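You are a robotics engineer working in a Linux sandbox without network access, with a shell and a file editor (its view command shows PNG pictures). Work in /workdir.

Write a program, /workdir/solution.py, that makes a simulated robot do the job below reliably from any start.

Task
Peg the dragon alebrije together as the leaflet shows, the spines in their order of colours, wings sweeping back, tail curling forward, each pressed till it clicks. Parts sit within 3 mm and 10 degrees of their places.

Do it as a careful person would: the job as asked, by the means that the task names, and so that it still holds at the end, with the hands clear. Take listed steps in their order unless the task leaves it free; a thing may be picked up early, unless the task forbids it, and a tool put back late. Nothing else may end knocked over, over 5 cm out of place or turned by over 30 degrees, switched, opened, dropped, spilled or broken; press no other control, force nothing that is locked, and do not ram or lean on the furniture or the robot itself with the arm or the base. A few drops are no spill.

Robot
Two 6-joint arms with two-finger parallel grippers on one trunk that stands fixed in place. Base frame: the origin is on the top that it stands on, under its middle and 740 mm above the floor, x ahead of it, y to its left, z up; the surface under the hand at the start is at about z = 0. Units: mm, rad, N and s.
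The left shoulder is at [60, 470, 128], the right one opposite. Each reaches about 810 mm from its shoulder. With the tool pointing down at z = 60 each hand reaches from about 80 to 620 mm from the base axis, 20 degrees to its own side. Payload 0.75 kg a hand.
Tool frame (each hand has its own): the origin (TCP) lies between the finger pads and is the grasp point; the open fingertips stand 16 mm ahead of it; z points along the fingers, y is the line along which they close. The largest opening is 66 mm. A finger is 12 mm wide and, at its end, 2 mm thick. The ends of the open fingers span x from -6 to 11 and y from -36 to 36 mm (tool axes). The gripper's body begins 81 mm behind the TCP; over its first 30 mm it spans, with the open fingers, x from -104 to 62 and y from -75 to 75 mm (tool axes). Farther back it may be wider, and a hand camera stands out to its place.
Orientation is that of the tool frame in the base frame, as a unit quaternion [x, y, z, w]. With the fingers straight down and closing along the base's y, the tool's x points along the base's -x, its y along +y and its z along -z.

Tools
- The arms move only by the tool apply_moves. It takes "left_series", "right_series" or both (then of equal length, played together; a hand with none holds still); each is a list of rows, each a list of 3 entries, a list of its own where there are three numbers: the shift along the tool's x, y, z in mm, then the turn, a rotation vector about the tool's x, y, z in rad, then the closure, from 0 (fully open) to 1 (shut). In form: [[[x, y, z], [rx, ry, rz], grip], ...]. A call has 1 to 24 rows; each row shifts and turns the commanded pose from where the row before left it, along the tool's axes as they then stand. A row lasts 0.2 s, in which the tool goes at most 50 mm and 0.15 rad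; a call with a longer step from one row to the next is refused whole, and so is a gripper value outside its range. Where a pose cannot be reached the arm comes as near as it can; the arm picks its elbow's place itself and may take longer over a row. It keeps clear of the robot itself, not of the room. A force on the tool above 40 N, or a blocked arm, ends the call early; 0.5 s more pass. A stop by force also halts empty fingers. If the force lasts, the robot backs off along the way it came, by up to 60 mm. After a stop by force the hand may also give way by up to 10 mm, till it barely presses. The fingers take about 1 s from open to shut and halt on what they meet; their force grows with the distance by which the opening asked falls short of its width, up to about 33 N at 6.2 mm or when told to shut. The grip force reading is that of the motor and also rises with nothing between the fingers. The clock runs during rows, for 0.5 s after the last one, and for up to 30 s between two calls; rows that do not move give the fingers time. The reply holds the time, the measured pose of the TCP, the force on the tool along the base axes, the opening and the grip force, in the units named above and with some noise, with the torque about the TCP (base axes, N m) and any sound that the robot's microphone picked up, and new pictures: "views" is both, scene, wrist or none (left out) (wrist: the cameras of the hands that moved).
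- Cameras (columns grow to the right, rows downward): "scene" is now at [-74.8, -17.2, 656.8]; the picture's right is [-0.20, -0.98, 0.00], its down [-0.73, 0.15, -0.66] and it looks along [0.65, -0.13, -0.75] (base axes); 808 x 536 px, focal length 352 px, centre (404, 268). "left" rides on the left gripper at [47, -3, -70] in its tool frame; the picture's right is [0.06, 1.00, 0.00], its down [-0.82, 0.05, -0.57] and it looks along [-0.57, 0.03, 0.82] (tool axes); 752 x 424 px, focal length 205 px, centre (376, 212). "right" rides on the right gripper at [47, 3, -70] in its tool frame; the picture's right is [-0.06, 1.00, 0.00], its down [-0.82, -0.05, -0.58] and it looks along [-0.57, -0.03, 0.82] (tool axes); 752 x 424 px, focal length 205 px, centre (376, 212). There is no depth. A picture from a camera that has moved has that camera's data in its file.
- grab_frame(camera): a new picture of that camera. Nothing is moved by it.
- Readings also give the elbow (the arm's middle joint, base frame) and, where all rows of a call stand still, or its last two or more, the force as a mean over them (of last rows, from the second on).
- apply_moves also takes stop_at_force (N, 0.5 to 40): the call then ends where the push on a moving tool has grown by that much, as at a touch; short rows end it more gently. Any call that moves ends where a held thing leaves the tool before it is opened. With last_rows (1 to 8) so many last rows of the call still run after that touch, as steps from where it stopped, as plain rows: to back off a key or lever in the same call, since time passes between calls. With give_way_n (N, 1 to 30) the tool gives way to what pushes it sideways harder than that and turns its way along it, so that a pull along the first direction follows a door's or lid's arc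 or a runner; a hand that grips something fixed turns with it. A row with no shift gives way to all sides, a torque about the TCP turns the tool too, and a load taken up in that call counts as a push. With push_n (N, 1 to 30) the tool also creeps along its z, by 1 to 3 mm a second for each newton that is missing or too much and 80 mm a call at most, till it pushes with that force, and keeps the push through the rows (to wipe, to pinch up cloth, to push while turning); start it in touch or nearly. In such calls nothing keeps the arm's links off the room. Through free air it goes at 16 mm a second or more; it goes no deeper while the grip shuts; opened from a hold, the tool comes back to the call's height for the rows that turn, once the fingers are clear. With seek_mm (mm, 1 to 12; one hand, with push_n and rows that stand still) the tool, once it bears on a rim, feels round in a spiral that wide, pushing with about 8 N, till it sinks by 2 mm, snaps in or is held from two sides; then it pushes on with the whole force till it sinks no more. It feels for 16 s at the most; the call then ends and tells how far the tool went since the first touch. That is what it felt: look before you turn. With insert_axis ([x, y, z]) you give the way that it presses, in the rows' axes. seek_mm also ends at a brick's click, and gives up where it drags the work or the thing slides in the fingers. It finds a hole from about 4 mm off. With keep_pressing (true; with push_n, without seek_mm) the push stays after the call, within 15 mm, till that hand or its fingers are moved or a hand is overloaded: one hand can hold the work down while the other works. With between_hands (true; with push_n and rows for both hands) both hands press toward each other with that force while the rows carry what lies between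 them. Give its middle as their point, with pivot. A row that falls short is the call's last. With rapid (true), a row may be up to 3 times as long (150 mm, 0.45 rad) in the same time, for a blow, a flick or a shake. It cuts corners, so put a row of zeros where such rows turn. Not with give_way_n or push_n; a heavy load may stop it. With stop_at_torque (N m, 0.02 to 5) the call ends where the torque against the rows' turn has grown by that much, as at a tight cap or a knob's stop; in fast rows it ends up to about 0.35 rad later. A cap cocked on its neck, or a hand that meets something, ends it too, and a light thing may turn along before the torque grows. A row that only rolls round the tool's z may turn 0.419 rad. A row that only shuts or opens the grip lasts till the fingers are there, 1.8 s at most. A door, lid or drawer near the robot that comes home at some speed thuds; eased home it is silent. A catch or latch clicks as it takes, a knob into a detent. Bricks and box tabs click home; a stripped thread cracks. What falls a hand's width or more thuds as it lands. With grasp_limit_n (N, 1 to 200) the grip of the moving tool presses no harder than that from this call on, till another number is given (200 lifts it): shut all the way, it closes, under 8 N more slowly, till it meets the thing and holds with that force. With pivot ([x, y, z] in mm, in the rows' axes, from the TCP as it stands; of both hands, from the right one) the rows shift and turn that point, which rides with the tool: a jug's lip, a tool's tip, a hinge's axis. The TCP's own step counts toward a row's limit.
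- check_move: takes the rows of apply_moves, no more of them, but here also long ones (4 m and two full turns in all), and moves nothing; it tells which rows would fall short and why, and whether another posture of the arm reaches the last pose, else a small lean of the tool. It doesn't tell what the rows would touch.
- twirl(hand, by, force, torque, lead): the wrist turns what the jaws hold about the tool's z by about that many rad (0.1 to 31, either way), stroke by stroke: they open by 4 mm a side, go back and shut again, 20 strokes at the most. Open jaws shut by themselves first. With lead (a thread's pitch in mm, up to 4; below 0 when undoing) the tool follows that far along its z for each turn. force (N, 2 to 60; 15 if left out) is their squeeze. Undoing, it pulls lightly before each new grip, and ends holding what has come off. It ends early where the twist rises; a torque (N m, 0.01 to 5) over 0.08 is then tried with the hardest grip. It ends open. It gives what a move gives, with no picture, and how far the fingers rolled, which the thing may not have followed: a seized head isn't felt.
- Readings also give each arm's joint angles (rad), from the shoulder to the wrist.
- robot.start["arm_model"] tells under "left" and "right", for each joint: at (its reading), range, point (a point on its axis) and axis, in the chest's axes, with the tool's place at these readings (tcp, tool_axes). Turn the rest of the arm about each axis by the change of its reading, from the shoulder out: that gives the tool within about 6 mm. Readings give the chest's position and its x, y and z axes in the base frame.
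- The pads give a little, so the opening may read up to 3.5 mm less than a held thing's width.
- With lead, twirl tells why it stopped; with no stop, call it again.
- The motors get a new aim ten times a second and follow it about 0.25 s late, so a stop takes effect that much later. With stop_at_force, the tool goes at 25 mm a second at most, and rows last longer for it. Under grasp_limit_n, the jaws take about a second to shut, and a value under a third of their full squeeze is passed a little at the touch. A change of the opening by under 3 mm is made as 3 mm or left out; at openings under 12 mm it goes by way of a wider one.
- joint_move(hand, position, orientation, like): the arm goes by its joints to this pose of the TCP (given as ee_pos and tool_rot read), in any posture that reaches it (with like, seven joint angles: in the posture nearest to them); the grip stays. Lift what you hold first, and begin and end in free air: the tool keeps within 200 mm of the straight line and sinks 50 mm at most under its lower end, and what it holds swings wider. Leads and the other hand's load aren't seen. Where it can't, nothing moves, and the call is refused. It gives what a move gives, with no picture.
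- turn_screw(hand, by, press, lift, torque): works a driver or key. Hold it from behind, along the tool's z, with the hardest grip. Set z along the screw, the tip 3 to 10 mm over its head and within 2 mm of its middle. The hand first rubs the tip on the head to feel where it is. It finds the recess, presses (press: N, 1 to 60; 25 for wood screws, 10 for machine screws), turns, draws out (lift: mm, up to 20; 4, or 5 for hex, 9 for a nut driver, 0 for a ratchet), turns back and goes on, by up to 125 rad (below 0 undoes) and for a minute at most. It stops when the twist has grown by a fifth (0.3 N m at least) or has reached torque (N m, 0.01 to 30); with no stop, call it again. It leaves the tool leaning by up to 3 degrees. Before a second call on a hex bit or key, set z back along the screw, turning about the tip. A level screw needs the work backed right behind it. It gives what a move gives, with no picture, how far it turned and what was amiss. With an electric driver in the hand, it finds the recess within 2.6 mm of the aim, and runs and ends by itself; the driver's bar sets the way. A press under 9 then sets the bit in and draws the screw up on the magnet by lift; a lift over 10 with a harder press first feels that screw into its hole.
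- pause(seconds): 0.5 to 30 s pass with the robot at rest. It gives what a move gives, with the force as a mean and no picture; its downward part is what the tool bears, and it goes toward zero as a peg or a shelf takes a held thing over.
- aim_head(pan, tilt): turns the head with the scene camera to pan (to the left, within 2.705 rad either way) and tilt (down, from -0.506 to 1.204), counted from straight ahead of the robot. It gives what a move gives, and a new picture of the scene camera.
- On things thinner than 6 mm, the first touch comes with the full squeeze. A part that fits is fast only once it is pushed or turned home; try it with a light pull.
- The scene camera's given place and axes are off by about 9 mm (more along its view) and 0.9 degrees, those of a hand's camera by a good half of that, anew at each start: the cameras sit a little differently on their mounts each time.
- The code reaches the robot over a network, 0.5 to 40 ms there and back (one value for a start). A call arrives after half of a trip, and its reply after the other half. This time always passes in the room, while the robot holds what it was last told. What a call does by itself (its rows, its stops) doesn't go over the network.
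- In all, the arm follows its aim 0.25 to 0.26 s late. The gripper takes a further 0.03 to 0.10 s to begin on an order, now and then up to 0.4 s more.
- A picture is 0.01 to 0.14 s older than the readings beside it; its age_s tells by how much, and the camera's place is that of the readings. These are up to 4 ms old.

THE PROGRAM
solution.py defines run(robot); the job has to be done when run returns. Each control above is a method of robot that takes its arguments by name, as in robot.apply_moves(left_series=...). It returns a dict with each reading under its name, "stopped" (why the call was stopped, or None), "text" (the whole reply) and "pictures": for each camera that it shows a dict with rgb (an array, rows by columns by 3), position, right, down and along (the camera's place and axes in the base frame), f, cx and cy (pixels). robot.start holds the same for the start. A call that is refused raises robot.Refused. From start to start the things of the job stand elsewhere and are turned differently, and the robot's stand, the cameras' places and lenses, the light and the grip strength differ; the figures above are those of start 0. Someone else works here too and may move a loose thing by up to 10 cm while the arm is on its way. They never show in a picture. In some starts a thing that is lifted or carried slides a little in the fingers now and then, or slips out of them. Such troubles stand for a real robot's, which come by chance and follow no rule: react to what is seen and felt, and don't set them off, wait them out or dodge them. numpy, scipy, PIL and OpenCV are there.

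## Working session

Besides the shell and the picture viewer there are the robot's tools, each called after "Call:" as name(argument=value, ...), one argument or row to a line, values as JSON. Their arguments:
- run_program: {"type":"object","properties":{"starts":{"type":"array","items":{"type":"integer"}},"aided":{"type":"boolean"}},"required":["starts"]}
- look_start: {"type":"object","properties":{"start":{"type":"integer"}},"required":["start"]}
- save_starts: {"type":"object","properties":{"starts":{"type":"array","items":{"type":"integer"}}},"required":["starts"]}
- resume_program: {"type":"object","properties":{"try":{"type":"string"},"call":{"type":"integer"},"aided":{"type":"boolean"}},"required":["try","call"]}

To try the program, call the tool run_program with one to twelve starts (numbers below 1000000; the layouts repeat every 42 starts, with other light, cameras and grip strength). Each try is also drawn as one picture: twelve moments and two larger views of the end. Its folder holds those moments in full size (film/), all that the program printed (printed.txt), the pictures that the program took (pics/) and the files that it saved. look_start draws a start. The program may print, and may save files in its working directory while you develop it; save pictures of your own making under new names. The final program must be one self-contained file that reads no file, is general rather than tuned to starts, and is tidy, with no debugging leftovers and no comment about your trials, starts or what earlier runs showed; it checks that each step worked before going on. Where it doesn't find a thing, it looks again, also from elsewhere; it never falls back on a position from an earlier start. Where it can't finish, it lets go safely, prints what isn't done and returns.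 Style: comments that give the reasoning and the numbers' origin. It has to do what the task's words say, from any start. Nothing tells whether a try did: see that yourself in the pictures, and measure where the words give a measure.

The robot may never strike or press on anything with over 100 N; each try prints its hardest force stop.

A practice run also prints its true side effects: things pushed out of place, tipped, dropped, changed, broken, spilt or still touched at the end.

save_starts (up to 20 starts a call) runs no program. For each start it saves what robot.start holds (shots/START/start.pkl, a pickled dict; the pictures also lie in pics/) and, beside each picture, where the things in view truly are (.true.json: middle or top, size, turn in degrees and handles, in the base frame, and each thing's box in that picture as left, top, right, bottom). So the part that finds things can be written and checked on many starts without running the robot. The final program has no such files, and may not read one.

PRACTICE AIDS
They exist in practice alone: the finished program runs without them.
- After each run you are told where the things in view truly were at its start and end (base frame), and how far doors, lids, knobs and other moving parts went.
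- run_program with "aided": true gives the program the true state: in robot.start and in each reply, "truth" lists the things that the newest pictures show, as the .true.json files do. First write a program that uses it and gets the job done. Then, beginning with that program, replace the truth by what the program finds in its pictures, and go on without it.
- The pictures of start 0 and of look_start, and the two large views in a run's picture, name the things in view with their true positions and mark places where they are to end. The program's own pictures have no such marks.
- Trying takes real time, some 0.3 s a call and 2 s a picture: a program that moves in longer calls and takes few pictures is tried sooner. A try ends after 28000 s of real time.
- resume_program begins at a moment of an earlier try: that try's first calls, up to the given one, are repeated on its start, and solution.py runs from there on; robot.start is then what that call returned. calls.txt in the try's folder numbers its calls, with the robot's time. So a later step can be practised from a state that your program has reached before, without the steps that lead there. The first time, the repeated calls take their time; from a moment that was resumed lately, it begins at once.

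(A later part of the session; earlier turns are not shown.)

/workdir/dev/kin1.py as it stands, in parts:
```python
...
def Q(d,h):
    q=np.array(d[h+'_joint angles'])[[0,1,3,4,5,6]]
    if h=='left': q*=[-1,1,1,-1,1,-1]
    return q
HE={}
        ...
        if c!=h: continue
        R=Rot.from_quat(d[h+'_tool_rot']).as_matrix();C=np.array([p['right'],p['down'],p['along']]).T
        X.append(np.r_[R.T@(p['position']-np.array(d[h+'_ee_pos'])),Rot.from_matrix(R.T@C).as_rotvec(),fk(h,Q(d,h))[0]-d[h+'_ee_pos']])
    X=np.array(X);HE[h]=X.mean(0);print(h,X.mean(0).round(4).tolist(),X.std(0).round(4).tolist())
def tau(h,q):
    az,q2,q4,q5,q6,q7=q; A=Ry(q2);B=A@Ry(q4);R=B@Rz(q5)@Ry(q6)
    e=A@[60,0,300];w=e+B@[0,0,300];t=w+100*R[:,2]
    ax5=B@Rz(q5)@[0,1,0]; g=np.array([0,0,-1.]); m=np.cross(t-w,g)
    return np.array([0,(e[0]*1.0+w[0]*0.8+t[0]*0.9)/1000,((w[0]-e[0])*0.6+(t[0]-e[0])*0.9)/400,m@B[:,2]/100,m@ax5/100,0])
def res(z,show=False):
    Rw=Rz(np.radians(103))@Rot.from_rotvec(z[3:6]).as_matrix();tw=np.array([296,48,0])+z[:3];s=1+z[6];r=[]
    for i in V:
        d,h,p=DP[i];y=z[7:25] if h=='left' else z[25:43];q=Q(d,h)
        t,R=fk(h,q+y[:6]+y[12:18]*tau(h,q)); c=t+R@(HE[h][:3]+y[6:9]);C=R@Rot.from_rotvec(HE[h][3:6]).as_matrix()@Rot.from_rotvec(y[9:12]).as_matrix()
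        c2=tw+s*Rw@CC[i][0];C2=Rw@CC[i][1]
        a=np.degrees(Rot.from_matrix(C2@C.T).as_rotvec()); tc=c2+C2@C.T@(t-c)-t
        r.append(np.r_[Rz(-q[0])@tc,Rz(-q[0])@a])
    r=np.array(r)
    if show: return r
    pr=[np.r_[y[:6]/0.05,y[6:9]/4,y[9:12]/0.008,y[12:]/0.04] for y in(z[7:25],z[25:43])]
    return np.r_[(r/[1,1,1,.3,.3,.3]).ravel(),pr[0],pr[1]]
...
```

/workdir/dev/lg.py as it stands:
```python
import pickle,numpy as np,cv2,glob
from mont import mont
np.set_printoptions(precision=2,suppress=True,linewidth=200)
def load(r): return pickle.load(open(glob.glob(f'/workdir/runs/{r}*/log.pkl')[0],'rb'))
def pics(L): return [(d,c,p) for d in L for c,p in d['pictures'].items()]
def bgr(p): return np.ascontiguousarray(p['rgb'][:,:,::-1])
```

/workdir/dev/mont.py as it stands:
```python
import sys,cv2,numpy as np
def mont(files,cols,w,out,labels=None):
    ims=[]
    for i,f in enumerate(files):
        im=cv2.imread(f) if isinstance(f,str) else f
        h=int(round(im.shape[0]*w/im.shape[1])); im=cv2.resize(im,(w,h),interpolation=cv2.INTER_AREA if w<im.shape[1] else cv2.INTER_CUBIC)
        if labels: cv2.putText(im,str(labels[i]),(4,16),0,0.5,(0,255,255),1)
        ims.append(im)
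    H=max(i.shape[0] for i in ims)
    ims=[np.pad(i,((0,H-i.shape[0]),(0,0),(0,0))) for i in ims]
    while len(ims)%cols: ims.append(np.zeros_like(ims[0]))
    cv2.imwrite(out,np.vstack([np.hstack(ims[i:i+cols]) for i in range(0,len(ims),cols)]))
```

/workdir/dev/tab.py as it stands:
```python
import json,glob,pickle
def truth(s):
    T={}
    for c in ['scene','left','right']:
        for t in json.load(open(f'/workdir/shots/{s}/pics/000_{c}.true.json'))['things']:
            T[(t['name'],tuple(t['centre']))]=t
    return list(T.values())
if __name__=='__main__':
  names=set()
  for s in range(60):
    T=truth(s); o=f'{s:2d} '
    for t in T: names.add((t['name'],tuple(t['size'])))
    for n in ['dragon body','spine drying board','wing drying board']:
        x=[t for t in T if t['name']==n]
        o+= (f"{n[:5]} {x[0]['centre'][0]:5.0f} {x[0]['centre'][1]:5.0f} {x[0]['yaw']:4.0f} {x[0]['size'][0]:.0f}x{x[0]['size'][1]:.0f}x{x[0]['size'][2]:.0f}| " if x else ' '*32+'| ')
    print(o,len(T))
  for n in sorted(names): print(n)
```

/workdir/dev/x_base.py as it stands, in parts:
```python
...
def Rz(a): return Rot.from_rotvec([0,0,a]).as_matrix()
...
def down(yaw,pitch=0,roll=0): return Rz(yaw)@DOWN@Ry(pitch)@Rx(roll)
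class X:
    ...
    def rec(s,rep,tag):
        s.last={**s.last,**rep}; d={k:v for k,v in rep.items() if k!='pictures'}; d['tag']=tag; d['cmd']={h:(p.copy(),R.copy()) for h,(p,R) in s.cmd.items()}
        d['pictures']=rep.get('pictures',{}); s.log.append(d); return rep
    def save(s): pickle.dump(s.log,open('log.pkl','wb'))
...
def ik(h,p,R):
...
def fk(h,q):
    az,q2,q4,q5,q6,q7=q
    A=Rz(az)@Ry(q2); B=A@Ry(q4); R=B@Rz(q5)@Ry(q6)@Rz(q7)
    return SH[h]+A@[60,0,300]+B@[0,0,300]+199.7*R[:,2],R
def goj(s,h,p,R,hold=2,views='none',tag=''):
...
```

```bash
cd /workdir/dev; cat > sweep.py <<'E'
from sfm1 import *
from scipy.optimize import least_squares
L=load('006');DP=[(d,c,p) for d,c,p in pics(L) if d['tag'][:1]=='d'];P=[p for d,c,p in DP]
M,CC,A,K=pickle.load(open('../tmp/sfm.pkl','rb'))
G=np.array([[-38+24.5*k,0,z] for k,z in enumerate([81.7,84.3,84.9,84.8,83.9,82.1,79.5])]+[[140,0,74.8],[-13.5,-29,80.8],[-13.5,29,80.8],[-86,-20,119.5],[-86,20,119.5],[-122,-13.5,116],[-122,13.5,116]])
z=least_squares(lambda z:((1+z[6])*M@Rot.from_rotvec(z[3:6]).as_matrix().T+z[:3]-G).ravel(),np.zeros(7)).x;R=Rot.from_rotvec(z[3:6]).as_matrix()
cams=[]
for i in CC:
    if len(A[i])<8: continue
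    h=int(DP[i][1]=='right');cams.append(((1+z[6])*R@CC[i][0]+z[:3],R@CC[i][1],204.6*(1+K[6+h]),np.array([376+K[2+2*h],212+K[3+2*h]]),P[i]['rgb'].astype(np.float32),h))
fm=[]
for h in(0,1):
    st=np.array([c[4].mean(2) for c in cams if c[5]==h]);m=(np.percentile(st,85,axis=0)<95).astype(np.uint8);m[:170]=0;fm.append(cv2.dilate(m,np.ones((7,7),np.uint8)))
def samp(c,X):
    Y=(X-c[0])@c[1];u=(Y[...,:2]/np.maximum(Y[...,2:],1)*c[2]+c[3]).astype(np.float32)
    return cv2.remap(c[4],u[...,0],u[...,1],cv2.INTER_LINEAR),cv2.remap(1-fm[c[5]],u[...,0],u[...,1],cv2.INTER_NEAREST)>0
def nrm(im,s=4):
    d=im-cv2.GaussianBlur(im,(0,0),s);return d/np.sqrt(cv2.GaussianBlur((d*d).sum(2),(0,0),s)+20)[...,None]
def sweep(xs,ys,zs,cone,s=2.5):
    xx,yy=np.meshgrid(xs,ys);S=[]
    for zz in zs:
        X=np.dstack([xx,yy,np.full(xx.shape,zz)]);acc=0;n=0
        for c in cams:
            im,ok=samp(c,X);v=c[0]-X;ok&=v[...,2]/np.linalg.norm(v,axis=2)>cone
            acc=acc+nrm(im)*ok[...,None];n=n+ok
        S.append(cv2.GaussianBlur(((acc*acc).sum(2)/np.maximum(n,4)**2).astype(np.float32),(0,0),s))
    return np.array(S)
if __name__=='__main__':
    xs=np.arange(-170,171,1.);ys=np.arange(-55,56,1.);zs=np.arange(50,130,0.75)
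    S=sweep(xs,ys,zs,0.72);S=ndi.gaussian_filter1d(S,1,axis=0);k=np.clip(S.argmax(0),1,len(zs)-2);I,J=np.indices(k.shape);a,b,c=S[k-1,I,J],S[k,I,J],S[k+1,I,J]
    H=zs[k]+0.75*np.clip((a-c)/(2*(a-2*b+c)-1e-9),-1,1);pickle.dump((xs,ys,H,b),open('../tmp/H.pkl','wb'))
    X=np.dstack([*np.meshgrid(xs,ys),H]);acc=0;n=0
    for c in cams:
        im,ok=samp(c,X);v=c[0]-X;w=ok*np.clip(v[...,2]/np.linalg.norm(v,axis=2),0,1)**12;acc=acc+im*w[...,None];n=n+w
    T=(acc/(n[...,None]+1e-9)).astype(np.uint8)[...,::-1]
    mont([T,cv2.applyColorMap(((H-50)*3.2).astype(np.uint8),cv2.COLORMAP_JET)*(b>0.3)[...,None].astype(np.uint8)],1,1360,'../tmp/m.png')
    for x in range(-160,161,10): print(x,np.where(b[15:96:5,x+170]>0.3,H[15:96:5,x+170],0).round(1).tolist())
    xs=np.arange(-200,200,1.5);ys=np.r_[np.arange(-150,150,1.5)];zs=np.arange(-6,7,1.);S=sweep(xs,ys,zs,0.6)
    for sx in(np.s_[:90],np.s_[90:180],np.s_[180:]):
        for sy in(np.s_[:45],np.s_[-45:]):
            v=S[:,sy,sx].mean((1,2));k=np.clip(v.argmax(),1,11);print(xs[sx].mean(),ys[sy].mean(),zs[k]+(v[k-1]-v[k+1])/(2*(v[k-1]-2*v[k]+v[k+1])),v.max())
E
time python3 sweep.py
```

```text
-160 [0.0, 0.0, 0.0, 0.0, 0.0, 98.4, 100.0, 100.3, 99.9, 99.6, 98.3, 97.4, 123.3, 0.0, 0.0, 0.0, 0.0]
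-150 [108.2, 110.2, 0.0, 0.0, 101.0, 103.7, 105.2, 105.5, 106.3, 105.4, 105.1, 102.3, 101.5, 0.0, 0.0, 0.0, 0.0]
-140 [110.9, 119.9, 122.1, 0.0, 105.5, 108.8, 110.6, 110.0, 109.6, 109.8, 109.5, 109.0, 103.6, 103.6, 0.0, 0.0, 0.0]
-130 [0.0, 0.0, 0.0, 107.8, 111.2, 112.7, 113.3, 113.5, 113.9, 113.7, 113.1, 112.8, 111.2, 106.6, 0.0, 0.0, 0.0]
-120 [0.0, 0.0, 106.5, 112.6, 114.9, 116.4, 116.7, 117.1, 117.0, 116.8, 116.7, 116.3, 115.0, 111.1, 106.6, 0.0, 0.0]
-110 [0.0, 0.0, 0.0, 115.5, 117.2, 118.0, 118.4, 118.5, 118.8, 118.6, 118.3, 118.4, 117.3, 114.7, 108.6, 0.0, 0.0]
-100 [0.0, 0.0, 114.6, 116.5, 119.2, 119.4, 119.8, 119.9, 0.0, 119.6, 119.4, 119.3, 119.2, 116.1, 110.2, 0.0, 0.0]
-90 [0.0, 0.0, 115.4, 118.4, 119.7, 120.5, 120.6, 121.1, 0.0, 0.0, 120.5, 120.4, 119.7, 118.3, 115.5, 0.0, 0.0]
-80 [0.0, 0.0, 0.0, 117.8, 119.3, 119.9, 119.9, 120.1, 120.4, 120.2, 120.1, 119.9, 119.3, 117.6, 0.0, 0.0, 0.0]
-70 [0.0, 0.0, 0.0, 114.2, 116.0, 116.9, 117.1, 116.9, 116.1, 115.9, 116.1, 117.2, 114.9, 113.7, 0.0, 0.0, 0.0]
-60 [0.0, 0.0, 0.0, 0.0, 0.0, 77.5, 76.6, 0.0, 76.3, 76.9, 76.8, 0.0, 73.7, 0.0, 0.0, 0.0, 0.0]
-50 [0.0, 0.0, 0.0, 76.1, 78.2, 79.3, 79.7, 80.0, 80.2, 80.1, 79.7, 79.2, 77.6, 76.3, 73.1, 0.0, 0.0]
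-40 [55.7, 0.0, 75.3, 78.8, 79.9, 80.8, 80.9, 81.5, 81.3, 81.4, 81.1, 80.5, 80.1, 78.0, 75.7, 0.0, 55.8]
-30 [0.0, 72.4, 78.8, 80.3, 81.6, 82.1, 82.4, 82.7, 82.8, 82.8, 82.6, 82.6, 81.3, 80.1, 77.2, 75.6, 0.0]
-20 [0.0, 77.6, 80.3, 81.6, 82.9, 83.5, 83.7, 83.9, 84.0, 83.8, 83.7, 83.5, 83.0, 81.7, 80.2, 76.8, 0.0]
-10 [0.0, 78.1, 80.6, 82.0, 83.4, 83.8, 84.0, 84.5, 84.5, 84.4, 84.2, 83.6, 83.4, 82.1, 80.6, 77.9, 0.0]
0 [68.0, 77.9, 80.7, 82.6, 83.6, 84.0, 84.3, 84.5, 84.6, 84.5, 84.4, 84.0, 83.8, 82.5, 80.2, 78.1, 70.2]
10 [69.1, 78.9, 81.2, 83.0, 83.8, 84.2, 84.4, 85.0, 85.0, 84.9, 84.4, 84.3, 84.0, 82.7, 81.1, 79.3, 72.8]
20 [75.7, 77.2, 82.1, 83.0, 83.9, 84.5, 84.7, 85.0, 85.1, 85.0, 84.9, 84.5, 84.1, 83.4, 81.0, 79.6, 68.3]
30 [72.6, 78.9, 81.1, 83.2, 83.9, 84.4, 84.6, 85.0, 85.1, 84.9, 84.6, 84.5, 83.9, 83.0, 80.7, 78.8, 70.7]
40 [67.6, 77.3, 81.0, 82.3, 83.4, 84.0, 84.2, 84.6, 84.6, 84.6, 84.2, 84.0, 83.9, 82.2, 80.7, 77.3, 71.2]
50 [69.1, 76.2, 79.9, 81.7, 83.2, 83.6, 83.8, 84.1, 84.2, 84.0, 83.9, 83.6, 83.1, 82.3, 79.6, 77.4, 0.0]
60 [68.7, 73.6, 79.6, 81.2, 82.8, 83.4, 83.5, 84.0, 84.0, 83.9, 83.5, 83.5, 82.5, 82.3, 77.8, 75.4, 73.3]
70 [0.0, 74.2, 78.5, 80.7, 82.3, 83.1, 83.2, 83.3, 83.5, 83.4, 83.3, 82.7, 82.5, 80.9, 78.4, 74.0, 0.0]
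80 [0.0, 70.8, 77.7, 79.8, 80.6, 82.2, 82.3, 82.9, 83.0, 82.8, 82.4, 81.8, 81.1, 79.9, 77.2, 70.1, 0.0]
90 [0.0, 0.0, 75.1, 78.6, 79.8, 80.9, 81.4, 81.5, 81.4, 81.5, 81.2, 80.9, 80.4, 79.5, 71.3, 68.1, 0.0]
100 [51.7, 0.0, 73.5, 76.3, 77.9, 79.9, 80.0, 80.3, 80.6, 80.3, 80.1, 80.1, 79.9, 74.2, 67.9, 55.7, 54.9]
110 [50.0, 0.0, 72.8, 74.2, 77.1, 78.4, 78.6, 79.4, 79.4, 79.3, 78.8, 78.2, 77.1, 75.0, 67.1, 0.0, 0.0]
120 [0.0, 0.0, 0.0, 72.6, 74.1, 77.5, 77.9, 78.1, 78.4, 78.2, 77.7, 77.5, 75.3, 73.6, 0.0, 0.0, 0.0]
130 [0.0, 0.0, 0.0, 67.0, 70.2, 74.7, 75.6, 76.4, 76.2, 76.2, 76.1, 75.8, 70.3, 64.9, 0.0, 0.0, 0.0]
140 [0.0, 0.0, 0.0, 0.0, 70.9, 72.9, 74.0, 74.8, 75.0, 74.9, 74.3, 72.6, 70.7, 62.4, 0.0, 0.0, 0.0]
150 [0.0, 0.0, 0.0, 0.0, 0.0, 69.9, 71.7, 72.5, 73.0, 73.2, 71.1, 68.4, 0.0, 0.0, 0.0, 0.0, 0.0]
160 [0.0, 0.0, 0.0, 0.0, 0.0, 0.0, 66.8, 67.4, 67.6, 68.2, 66.9, 0.0, 0.0, 0.0, 0.0, 0.0, 0.0]
-133.25 -117.0 -1.5099124908447266 0.30745298
-133.25 115.5 -3.468972086906433 0.51476574
1.75 -117.0 -2.4233453273773193 0.4104695
1.75 115.5 -2.9139821752905846 0.48256192
134.5 -117.0 -2.7932998538017273 0.4712257
134.5 115.5 -2.928608261048794 0.59606755
real	0m13.422s
user	0m13.397s
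sys	0m0.180s
```

View /workdir/tmp/m.png

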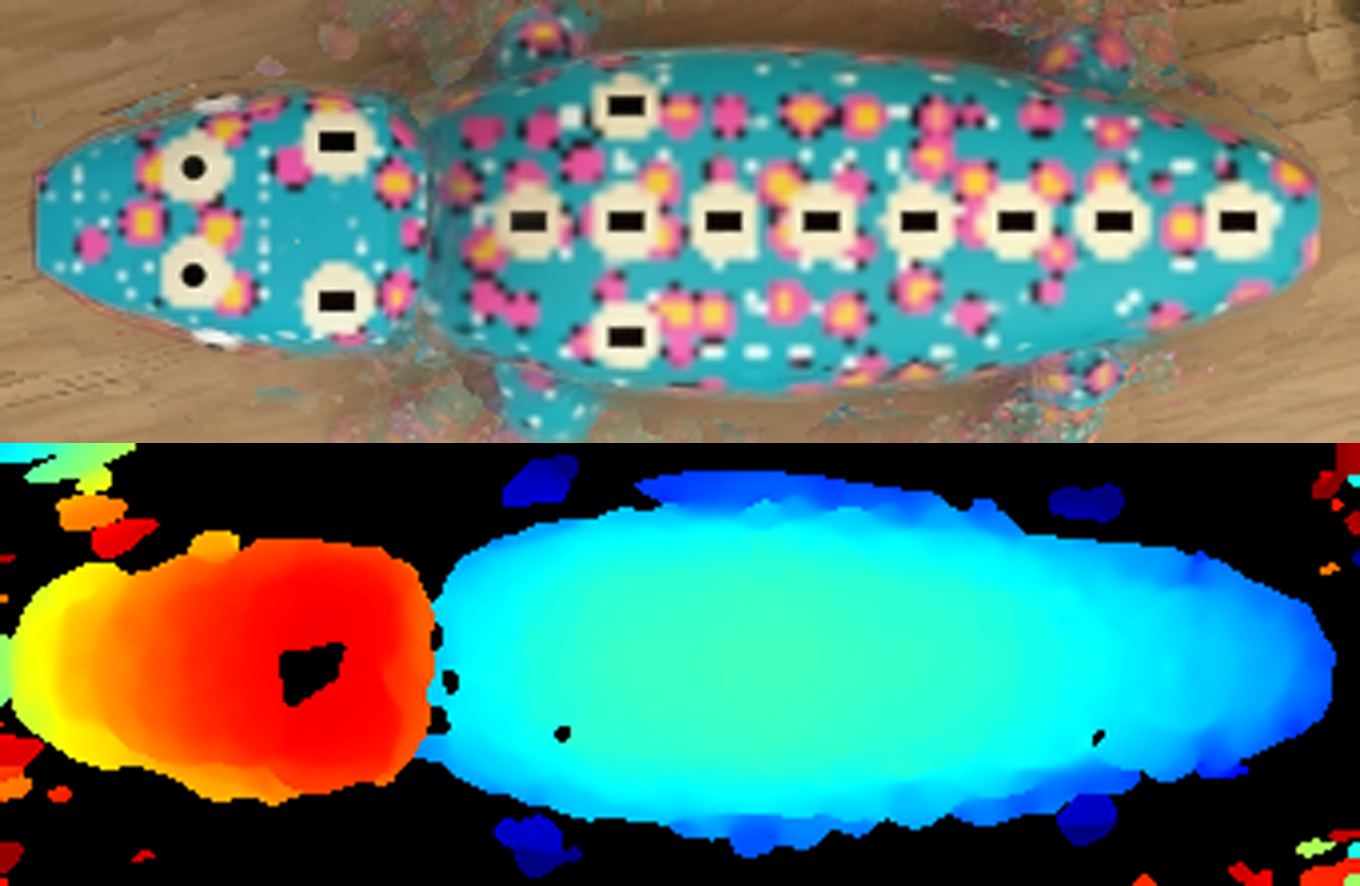

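```bash
cd /workdir
cat > dev/x3.py <<'E'
def run(robot):
    x=X(robot); x.show=lambda *a:None
    rng=np.random.default_rng(1)
    try:
        for P in ([[300,70,230],[250,-330,230]],[[250,330,230],[300,-70,230]]):
            hs=('left','right')
            for h,p in (zip(hs,P) if P[0][1]>100 else list(zip(hs,P))[::-1]): x.goj(h,np.array(p,float),down(0.3),tag='go')
            q0={h:ik(h,*x.cmd[h]) for h in hs}
            amp=np.array([12,45,35,18,25,22])*1e-3
            for k in range(70):
                ph=k/np.array([17,24,20,15,22,18.])
                tri=2*np.abs(2*((ph+0.75)%1)-1)-1
                a={}
                for h in hs:
                    pn,Rn=fk(h,q0[h]+amp*tri);pc,Rc=x.cmd[h];x.cmd[h]=(pn,Rn)
                    a[h+'_series']=[[(Rc.T@(pn-pc)).tolist(),Rot.from_matrix(Rc.T@Rn).as_rotvec().tolist(),0]]
                x.rec(robot.apply_moves(**a),'tri%d'%(P[0][1]>100))
            for k in range(6): x.rec(robot.pause(seconds=2),'wait%d'%(P[0][1]>100))
    finally: x.save()
E
cat dev/x_base.py dev/x3.py > solution.py
```

```text
(no output)
```

Call:
run_program(
  starts=[3],
)

```text
start 3: the program ran to its end; ended at 153 s after 158 calls; force stops 0; side effects: none; picture: runs/007_start3/film.png
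truly, at the start (base frame, mm): dragon body middle [241.0, -11.0, 62.0], turned -166.0 degrees; red spine middle [277.0, 299.0, 28.0], turned -76.0 degrees; orange spine middle [225.0, 260.0, 31.0], turned -76.0 degrees; yellow spine middle [301.0, 202.0, 34.0], turned -76.0 degrees; green spine middle [249.0, 163.0, 35.0], turned -76.0 degrees; blue spine middle [212.0, 308.0, 34.0], turned -76.0 degrees; purple spine middle [289.0, 250.0, 31.0], turned -76.0 degrees; pink spine middle [237.0, 211.0, 28.0], turned -76.0 degrees; white horn middle [209.0, -376.0, 34.0], turned -59.0 degrees; yellow ear middle [158.0, -291.0, 39.0], turned -59.0 degrees; orange wing middle [208.0, -298.0, 56.0], turned -59.0 degrees; white horn middle [235.0, -419.0, 34.0], turned -59.0 degrees; yellow ear middle [183.0, -334.0, 39.0], turned -59.0 degrees; orange wing middle [243.0, -277.0, 56.0], turned -59.0 degrees; green tail middle [287.0, -379.0, 63.0], turned -59.0 degrees; spine drying board middle [260.0, 243.0, 9.0], turned -76.0 degrees
truly, at the end (base frame, mm): dragon body middle [241.0, -11.0, 62.0], turned -166.0 degrees; red spine middle [277.0, 299.0, 28.0], turned -76.0 degrees; orange spine middle [225.0, 260.0, 31.0], turned -76.0 degrees; yellow spine middle [301.0, 202.0, 34.0], turned -76.0 degrees; green spine middle [249.0, 163.0, 35.0], turned -76.0 degrees; blue spine middle [212.0, 308.0, 34.0], turned -76.0 degrees; purple spine middle [289.0, 250.0, 31.0], turned -76.0 degrees; pink spine middle [237.0, 211.0, 28.0], turned -76.0 degrees; white horn middle [209.0, -376.0, 34.0], turned -59.0 degrees; yellow ear middle [158.0, -291.0, 39.0], turned -59.0 degrees; orange wing middle [208.0, -298.0, 56.0], turned -59.0 degrees; white horn middle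 [235.0, -419.0, 34.0], turned -59.0 degrees; yellow ear middle [183.0, -334.0, 39.0], turned -59.0 degrees; orange wing middle [243.0, -277.0, 56.0], turned -59.0 degrees; green tail middle [287.0, -379.0, 63.0], turned -59.0 degrees; spine drying board middle [260.0, 243.0, 9.0], turned -76.0 degrees
```

```bash
cd /workdir/dev; python3 -c "import matplotlib; print(matplotlib.__version__)"; cat > hyst.py <<'E'
from lg import *
from x_base import *
import sys
L=load(sys.argv[1]);W=290
out=np.full((4*W,6*W,3),255,np.uint8)
for r,(k,h) in enumerate([(0,'left'),(1,'right'),(1,'left'),(0,'right')]):
    D=[d for d in L if d['tag'] in(f'tri{k}',f'wait{k}')]
    qc=np.array([ik(h,*d['cmd'][h]) for d in D]);qm=np.array([d[h+'_joint angles'] for d in D])[:,[0,1,3,4,5,6]]*([-1,1,1,-1,1,-1] if h=='left' else 1)
    for j in range(6):
        m=(qc[:,j].max()+qc[:,j].min())/2;s=W*0.45/(qc[:,j].max()-m)
        pts=np.c_[(qc[:,j]-m)*s+W*(j+.5),-(qm[:,j]-m)*s+W*(r+.5)].astype(int)
        cv2.line(out,(W*j,W*(r+1)),(W*(j+1),W*r),(200,200,200));cv2.polylines(out,[pts[:70]],False,(255,0,0));cv2.polylines(out,[pts[69:]],False,(0,0,255),2)
        for p in pts[:70]: cv2.circle(out,tuple(map(int,p)),2,(0,0,0),-1)
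        lag=(qc[:70,j]-qm[:70,j])*1000;cv2.putText(out,f'{h[0]}{k} j{j} {np.percentile(lag,8):.1f} {np.percentile(lag,92):.1f}',(W*j+5,W*r+20),0,0.6,(0,0,0))
cv2.imwrite('../tmp/m.png',out)
E
python3 hyst.py 007
```

```text
Traceback (most recent call last):
  File "<string>", line 1, in <module>
    import matplotlib; print(matplotlib.__version__)
    ^^^^^^^^^^^^^^^^^
ModuleNotFoundError: No module named 'matplotlib'
```

View /workdir/tmp/m.png

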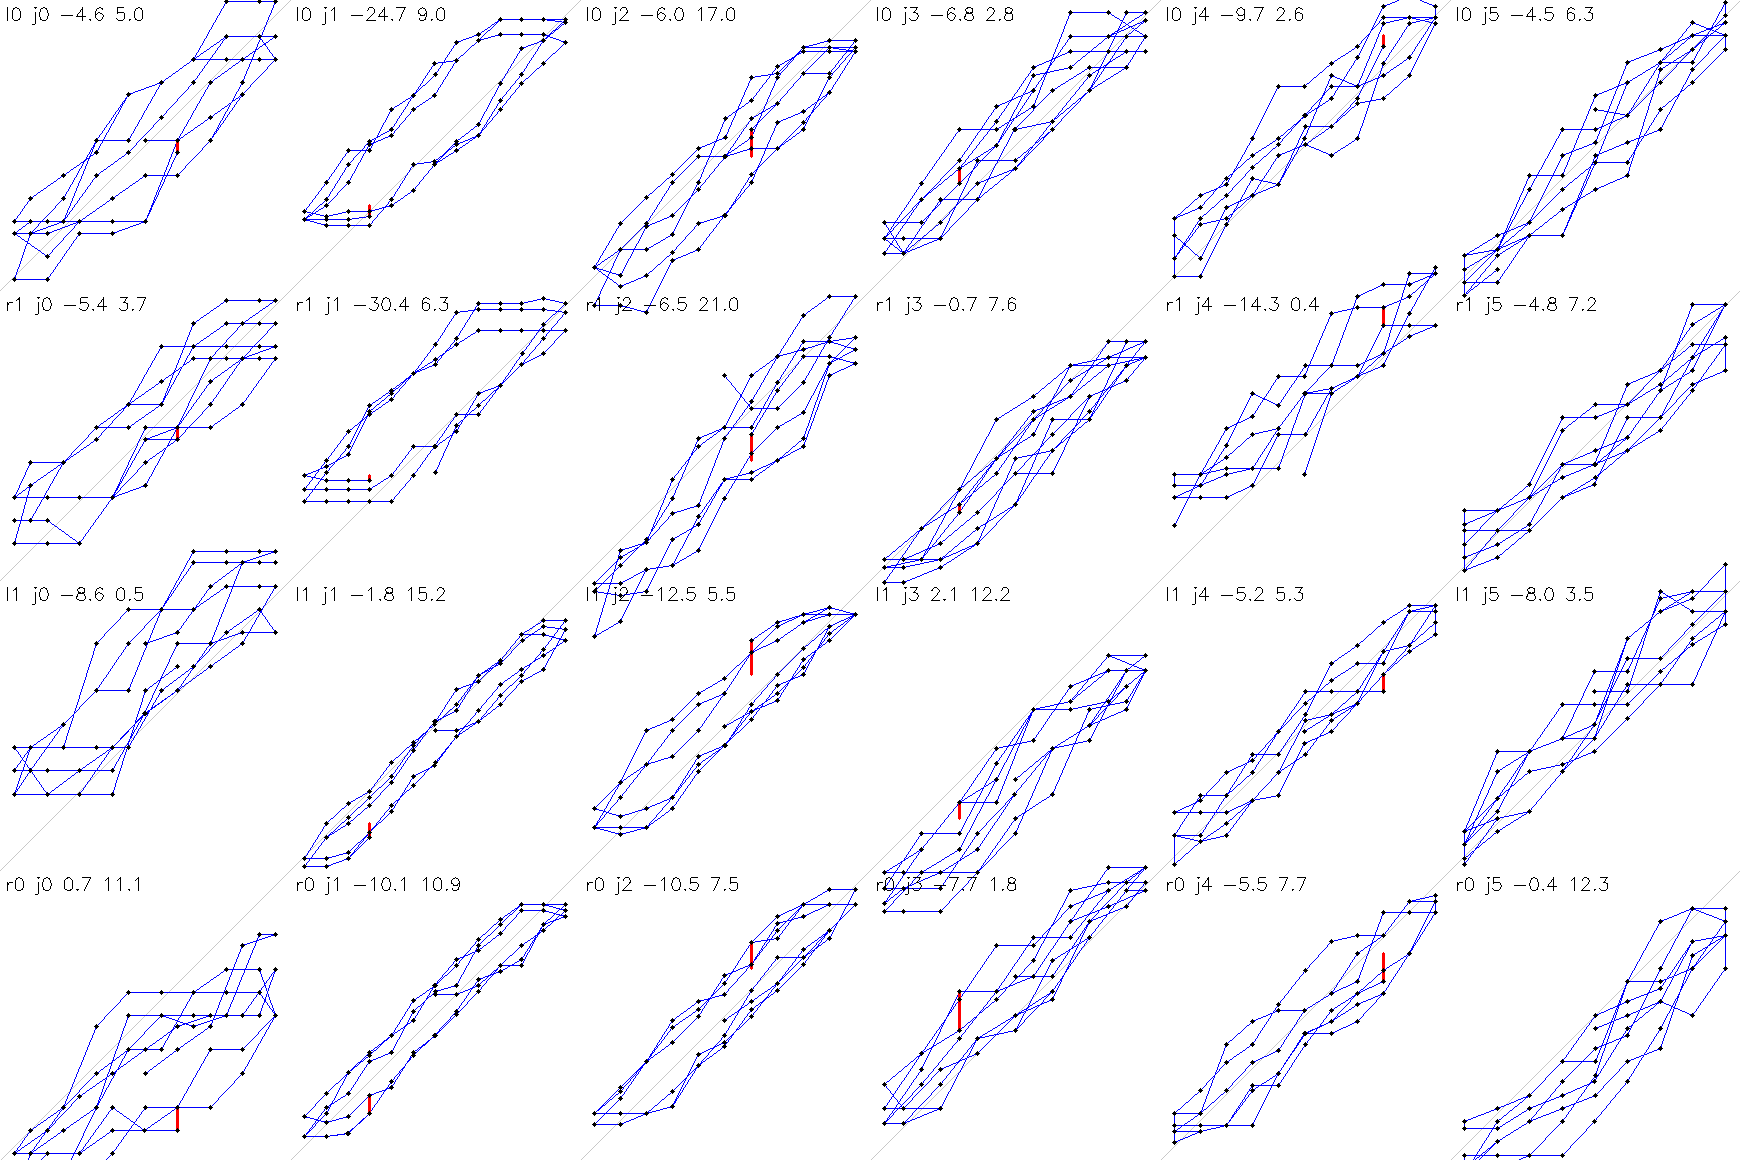

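```bash
cd /workdir/dev; python3 -c "
from lg import *
from x_base import *
L=load('007')
h='left'
D=[d for d in L if d['tag'] in('tri0','wait0')]
qc=np.array([ik(h,*d['cmd'][h]) for d in D]);qm=np.array([d[h+'_joint angles'] for d in D])[:,[0,1,3,4,5,6]]*([-1,1,1,-1,1,-1] if h=='left' else 1)
for i in list(range(0,40))+list(range(69,76)):
  d=D[i]; e=np.array(d[h+'_ee_pos'])-d['cmd'][h][0]
  print(i,d['time'],((qc[i]-qc.mean(0))*1000).round().astype(int),((qc[i]-qm[i])*1000).round().astype(int),e.round(1),d[h+'_force'],d[h+'_ft_torque'])
"
```

```text
0 7.4 [ 0  1 -3  0 -1  1] [ 0  7  3 -2  0 -5] [0.1 0.8 4.4] [1.5, -3.6, 5.0] [0.14, 0.19, -0.01]
1 8.2 [3 9 4 5 3 6] [2 9 0 2 6 1] [-1.2 -0.6  4.4] [0.7, -2.5, 3.8] [0.0, 0.09, -0.03]
2 8.9 [ 5 16 11  9  8 11] [ 0 12  3  3  8  0] [-0.5 -0.8  6.7] [0.2, -1.1, 2.7] [-0.21, -0.05, 0.0]
3 9.6 [ 8 24 18 14 12 16] [ 1 10  2  0 -1  0] [-0.8  0.4  5.2] [-3.4, 4.7, -0.6] [-0.23, -0.03, 0.0]
4 10.4 [11 31 25 17 17 21] [ 2  9  9  1 -3  1] [-0.9 -0.5  6.9] [0.0, 0.1, 1.5] [-0.29, -0.02, 0.03]
5 11.2 [10 39 32 12 21 21] [ 1  9  7 -2  1  1] [0.4 0.1 6.9] [-0.6, 1.0, 3.0] [-0.17, -0.2, 0.05]
6 11.9 [ 7 46 25  7 21 16] [-2 10  0 -7  1 -2] [1.5 2.3 4.7] [-1.7, 4.2, -0.1] [0.07, -0.12, -0.01]
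7 12.6 [ 4 39 18  2 17 11] [-1 -1 -5 -5 -4 -3] [ 0.3  2.7 -1.9] [-5.5, 9.2, -6.0] [-0.07, -0.14, 0.0]
8 13.4 [ 1 31 11 -3 12  6] [-1 -8 -5 -2 -8 -4] [ 0.2  2.4 -5. ] [-2.4, 3.8, -5.4] [0.1, -0.07, 0.03]
9 14.1 [-2 24  4 -7  8  1] [ -1 -16 -11  -4  -1   3] [  0.4   1.4 -10.2] [0.9, -1.4, -4.5] [0.16, 0.02, -0.01]
10 14.8 [ -4  16  -3 -12   3  -4] [ -2 -21  -2  -5  -6   2] [  1.5   0.8 -10.7] [4.0, -4.6, -1.8] [0.2, 0.03, 0.0]
11 15.6 [ -7   9 -10 -17  -1  -9] [  0 -22  -6  -3  -5   2] [  0.7   0.5 -11.9] [1.4, -1.3, -4.5] [0.28, 0.02, -0.01]
12 16.3 [-10   1 -17 -15  -6 -14] [ -2 -17  -6   0  -5  -1] [  0.7   0.7 -10. ] [4.0, -4.2, -2.1] [0.14, 0.16, -0.02]
13 17.0 [-12  -6 -24 -10 -11 -19] [ -4 -20  -7   2  -5  -3] [  0.4   0.9 -11.4] [1.0, -1.7, -4.2] [0.09, 0.18, -0.04]
14 17.8 [ -9 -14 -31  -5 -15 -19] [  1 -18  -7  -3  -5   3] [ -0.4  -0.2 -11.1] [2.5, -5.5, -2.4] [0.21, 0.16, 0.02]
15 18.5 [ -6 -21 -38   0 -20 -14] [  1 -23  -2   2  -5   2] [ -0.3  -1.  -10.8] [0.7, -0.8, -4.9] [-0.02, 0.09, -0.01]
16 19.2 [ -3 -29 -31   5 -24  -9] [  2 -17   7   3  -3   4] [-0.5 -2.4 -6.1] [8.5, -15.5, 6.8] [0.09, 0.21, -0.03]
17 19.9 [  0 -36 -24   9 -24  -4] [  3 -17   1   3   0   5] [-0.5 -2.7 -6.8] [8.2, -14.7, 6.9] [0.17, 0.19, 0.01]
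18 20.7 [  3 -44 -17  14 -20   1] [  5 -19   5  -3   5   7] [ 0.5 -3.6 -6.6] [7.3, -13.7, 5.5] [-0.25, -0.06, -0.02]
19 21.4 [  5 -36 -10  17 -15   6] [  5 -10   5   0   0  10] [-1.1 -2.7 -3.1] [6.2, -12.5, 5.7] [-0.01, 0.09, 0.01]
20 22.1 [  8 -29  -3  12 -11  11] [ 3 -2  3 -2 -3 -2] [-0.7 -0.1 -0. ] [-2.1, 3.0, -2.6] [-0.14, -0.17, 0.04]
21 22.9 [ 11 -21   4   7  -6  16] [-1  5  8 -3  2  0] [ 1.3 -0.   5.4] [-2.2, 2.2, 0.2] [-0.16, -0.2, -0.01]
22 23.6 [ 10 -14  11   2  -1  21] [-2  4 15 -7 -1  0] [2.6 0.4 6.6] [1.9, -2.1, 3.1] [0.01, -0.13, 0.05]
23 24.3 [ 7 -6 18 -3  3 21] [-5 -1 17 -2 -8 -2] [3.  1.  5.9] [-1.5, 2.6, 0.7] [-0.15, -0.22, 0.05]
24 25.2 [ 4  1 25 -7  8 16] [-3  6 10 -2 -1  2] [2.  0.7 5.8] [0.1, 0.9, 1.8] [-0.13, -0.06, -0.01]
25 26.0 [  1   9  32 -12  12  11] [-4  7  9 -2  1 -3] [2.4 0.5 6.1] [0.3, -0.7, 1.9] [-0.1, -0.04, -0.03]
26 26.7 [ -2  16  25 -17  17   6] [-2 12  2 -7  3 -4] [1.5 1.8 5.6] [0.3, 0.4, 2.2] [0.03, -0.07, -0.01]
27 27.4 [ -4  24  18 -15  21   1] [-5  7 -5  0  1 -7] [1.  2.6 1.5] [-7.3, 12.3, -5.9] [-0.23, -0.1, 0.02]
28 28.2 [ -7  31  11 -10  21  -4] [ 0  6 -4 -3 -1  0] [-0.3  1.7  1.6] [-7.2, 12.7, -6.6] [-0.24, -0.05, -0.02]
29 28.9 [-10  39   4  -5  17  -9] [-3  1  5  2 -8 -5] [0.1 1.8 2. ] [-7.5, 12.4, -6.1] [-0.24, -0.01, -0.05]
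30 29.6 [-12  46  -3   0  12 -14] [ -4   2   3   3 -11   1] [-0.5  2.2  1.1] [-7.3, 12.0, -6.0] [0.02, 0.11, -0.01]
31 30.4 [ -9  39 -10   5   8 -19] [-1 -6 -4  3 -6 -3] [-1.5  1.2 -4.1] [-3.6, 6.3, -5.3] [0.06, 0.04, 0.01]
32 31.1 [ -6  31 -17   9   3 -19] [  1 -13  -4   3  -4  -1] [-0.8  0.1 -7.3] [-2.3, 3.5, -4.6] [0.03, 0.12, 0.02]
33 31.8 [ -3  24 -24  14  -1 -14] [  2 -21   0   4  -5   1] [-0.9 -1.1 -9.5] [4.4, -8.4, 0.7] [0.13, 0.2, -0.01]
34 32.6 [  0  16 -31  17  -6  -9] [  3 -21   0   3  -6   4] [-1.3 -1.3 -9.8] [2.4, -5.8, -0.4] [0.21, 0.1, 0.03]
35 33.3 [  3   9 -38  12 -11  -4] [  5 -22  -2  -2  -7   9] [ -1.3  -1.3 -11.1] [1.0, -1.6, -5.0] [0.01, 0.07, 0.02]
36 34.0 [  5   1 -31   7 -15   1] [  5 -28  10  -7  -8   2] [ 0.6 -1.9 -9.8] [3.9, -8.9, 0.9] [0.26, 0.07, -0.01]
37 35.0 [  8  -6 -24   2 -20   6] [  4 -25  14  -5  -7   5] [ 1.  -2.5 -7.7] [8.8, -16.2, 6.1] [0.22, 0.03, 0.03]
38 35.7 [ 11 -14 -17  -3 -24  11] [  4 -27  15  -7 -10   7] [ 1.3 -2.8 -8.3] [5.0, -7.1, -0.4] [-0.13, -0.18, 0.06]
39 36.4 [ 10 -21 -10  -7 -24  16] [  3 -21  14  -5  -3   3] [ 1.6 -2.8 -5.4] [8.0, -15.3, 5.8] [0.23, 0.04, 0.06]
69 59.0 [  3 -21   4  -7  12 -14] [ 3  2  3 -4 -4  4] [-1.3  0.2  2. ] [-7.4, 11.2, -6.6] [-0.14, -0.24, 0.03]
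70 61.5 [  3 -21   4  -7  12 -14] [ 3  2  5 -4 -4  4] [-1.2 -0.   2.2] [-5.7, 10.2, -5.5] [-0.12, -0.2, -0.01]
71 64.0 [  3 -21   4  -7  12 -14] [ 3  0  7 -4 -4  4] [-1.  -0.2  2.4] [-5.5, 8.7, -5.3] [-0.1, -0.15, 0.03]
72 66.5 [  3 -21   4  -7  12 -14] [ 3  0  7 -2 -4  4] [-0.9 -0.3  2.5] [-4.9, 7.4, -4.0] [-0.08, -0.11, 0.02]
73 69.0 [  3 -21   4  -7  12 -14] [ 2  0  8 -2 -4  4] [-0.7 -0.3  2.4] [-4.2, 6.0, -4.0] [-0.07, -0.17, 0.02]
74 71.6 [  3 -21   4  -7  12 -14] [ 2  0  8 -2 -6  4] [-0.6 -0.4  2.4] [-3.7, 5.1, -2.8] [-0.04, -0.12, 0.04]
75 74.1 [  3 -21   4  -7  12 -14] [ 2 -2 10 -2 -6  4] [-0.5 -0.4  2.4] [-3.1, 4.9, -2.0] [-0.07, -0.1, 0.03]
```

```bash
cd /workdir/dev
cat > col1.py <<'E'
from lg import *
from tab import truth
def ortho(p,z,xs,ys):
    X=np.dstack([*np.meshgrid(xs,ys,indexing='ij'),np.full((len(xs),len(ys)),z)]);C=np.array([p['right'],p['down'],p['along']]).T
    Y=(X-p['position'])@C;u=(Y[...,:2]/Y[...,2:]*p['f']+[p['cx']-.5,p['cy']-.5]).astype(np.float32)
    return cv2.remap(p['rgb'],u[...,0],u[...,1],cv2.INTER_LINEAR)
ims=[]
for s in (0,2,3,9,10,12,15,21,30,36):
    p=pickle.load(open(f'../shots/{s}/start.pkl','rb'))['pictures']['scene']
    o=ortho(p,18,np.arange(600,0,-2.5),np.arange(600,-600,-2.5));l=np.log(cv2.GaussianBlur(o.astype(np.float32),(0,0),1)+8)
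    c=l[...,1]-0.62*l[...,0]-0.38*l[...,2];c-=np.median(c[100:200])
    ims+=[o[...,::-1].copy(),cv2.cvtColor(np.clip(100+c*1200,0,255).astype(np.uint8),cv2.COLOR_GRAY2BGR)]
mont(ims,4,460,'../tmp/m.png')
E
python3 col1.py
```

```text
(no output)
```

View /workdir/tmp/m.png

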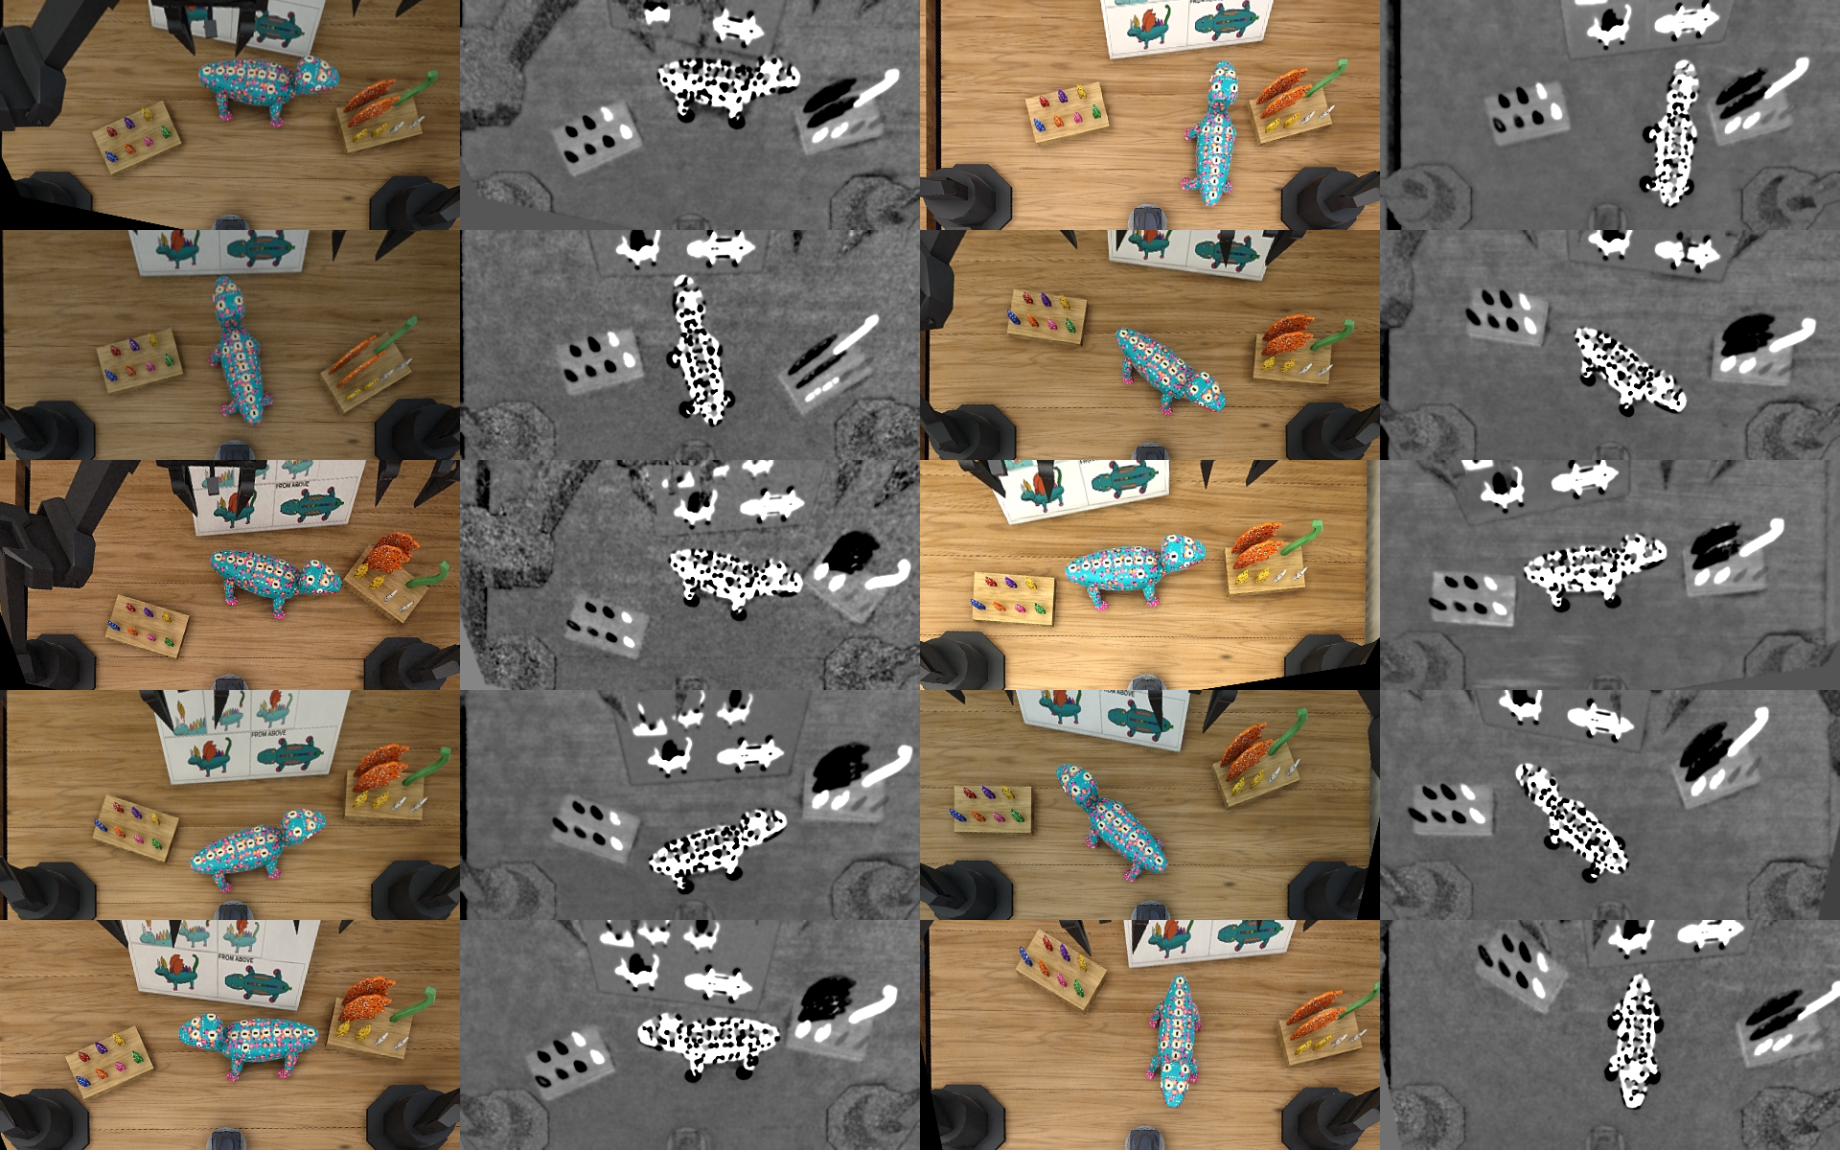

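```bash
cd /workdir/dev; cat > fitshape.py <<'E'
import pickle,numpy as np
from scipy.optimize import least_squares
xs,ys,H,b=pickle.load(open('../tmp/H.pkl','rb'));H=H+2.9
K=np.array([-160,-143,-122,-90,-76,-69,  -58,-38,-12,25,60,90,120,145,158.])
W=np.array([12,21,29,33,32,28,  24,34,41,43.5,41,36,29,20,13.])
xx,yy=np.meshgrid(xs,ys);w=np.interp(xx,K,W)
m=(b>0.4)&(np.abs(yy)<0.82*w)&(xx>-157)&(xx<156)&((xx<-70)|(xx>-55))
def mod(z): 
    u=np.abs(yy/w); head=xx<-63
    return np.interp(xx,K,z[:15])-w*(np.where(head,z[15],z[17])*u**2+np.where(head,z[16],z[18])*u**6)
z=least_squares(lambda z:(mod(z)-H)[m],np.r_[np.interp(K,xs,H[55]),.1,.2,.1,.2],loss='soft_l1',f_scale=.3).x
print(z.round(2).tolist(),np.percentile(np.abs((mod(z)-H)[m]),[50,90,97]))
E
python3 fitshape.py
cat > kin2.py <<'E'
exec(open('kin1.py').read().split('def res(')[0].replace("print(h,","(h,"))
for mode in('cam','ee'):
  def res(z,show=False):
    Rw=Rz(np.radians(103))@Rot.from_rotvec(z[3:6]).as_matrix();tw=np.array([296,48,0])+z[:3];s=1+z[6];r=[]
    for i in V:
        d,h,p=DP[i];y=z[7:25] if h=='left' else z[25:43];q=Q(d,h)
        t0,R0=fk(h,q);t,R=fk(h,q+y[:6]+y[12:18]*tau(h,q));dR=R@R0.T
        Rm=Rot.from_rotvec(HE[h][3:6]).as_matrix();Re=Rot.from_quat(d[h+'_tool_rot']).as_matrix()
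        if mode=='cam': c=np.array(p['position']);C=np.array([p['right'],p['down'],p['along']]).T
        else: c=d[h+'_ee_pos']+Re@HE[h][:3];C=Re@Rm
        c=t+dR@(c-t0)+R@y[6:9];C=dR@C@Rot.from_rotvec(y[9:12]).as_matrix()
        c2=tw+s*Rw@CC[i][0];C2=Rw@CC[i][1]
        a=np.degrees(Rot.from_matrix(C2@C.T).as_rotvec()); tc=c2+C2@C.T@(t-c)-t
        r.append(np.r_[Rz(-q[0])@tc,Rz(-q[0])@a])
    r=np.array(r)
    if show: return r
    pr=[np.r_[y[:6]/0.05,y[6:9]/6,y[9:12]/0.008,y[12:]/0.04] for y in(z[7:25],z[25:43])]
    return np.r_[(r/[.3,.3,.3,.1,.1,.1]).ravel(),pr[0],pr[1]]
  z=least_squares(res,np.zeros(43),x_scale='jac').x
  print(mode,res(z,True).std(0),z[6])
  for y in(z[7:25],z[25:43]): print('off',np.degrees(y[:6]),'he',y[6:9],np.degrees(y[9:12]),'flex',np.degrees(y[12:]))
E
python3 kin2.py
```

```text
[104.33, 111.68, 119.59, 124.23, 122.84, 120.86, 81.84, 85.05, 87.49, 88.01, 86.86, 84.61, 81.02, 76.87, 72.67, 0.05, 0.31, 0.11, 0.28] [0.17958808 0.57343363 1.0589394 ]
cam [0.17 0.21 0.22 0.08 0.07 0.07] 0.0542128414745562
off [-0.79  0.53  0.11  1.38 -0.1  -2.25] he [12.77 -3.82 -4.08] [ 0.07 -0.01 -0.06] flex [-0.   -0.1  -0.16  0.03  0.15  0.  ]
off [-0.05  0.66  0.16 -0.36  0.9  -0.25] he [4.55 1.02 1.67] [ 0.14 -0.11 -0.14] flex [-0.   -0.17  0.01  0.16  0.17  0.  ]
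ee [0.14 0.23 0.22 0.09 0.07 0.09] 0.05601788896671178
off [-0.67  0.28  0.07  1.41 -0.1  -2.21] he [12.79 -3.96 -5.34] [ 0.08 -0.01 -0.06] flex [ 0.    0.05 -0.    0.06 -0.08 -0.  ]
off [-0.03  0.55  0.41 -0.34  0.94 -0.36] he [4.41 1.06 1.33] [ 0.14 -0.12 -0.11] flex [-0.   -0.17 -0.2   0.09  0.22  0.  ]
```

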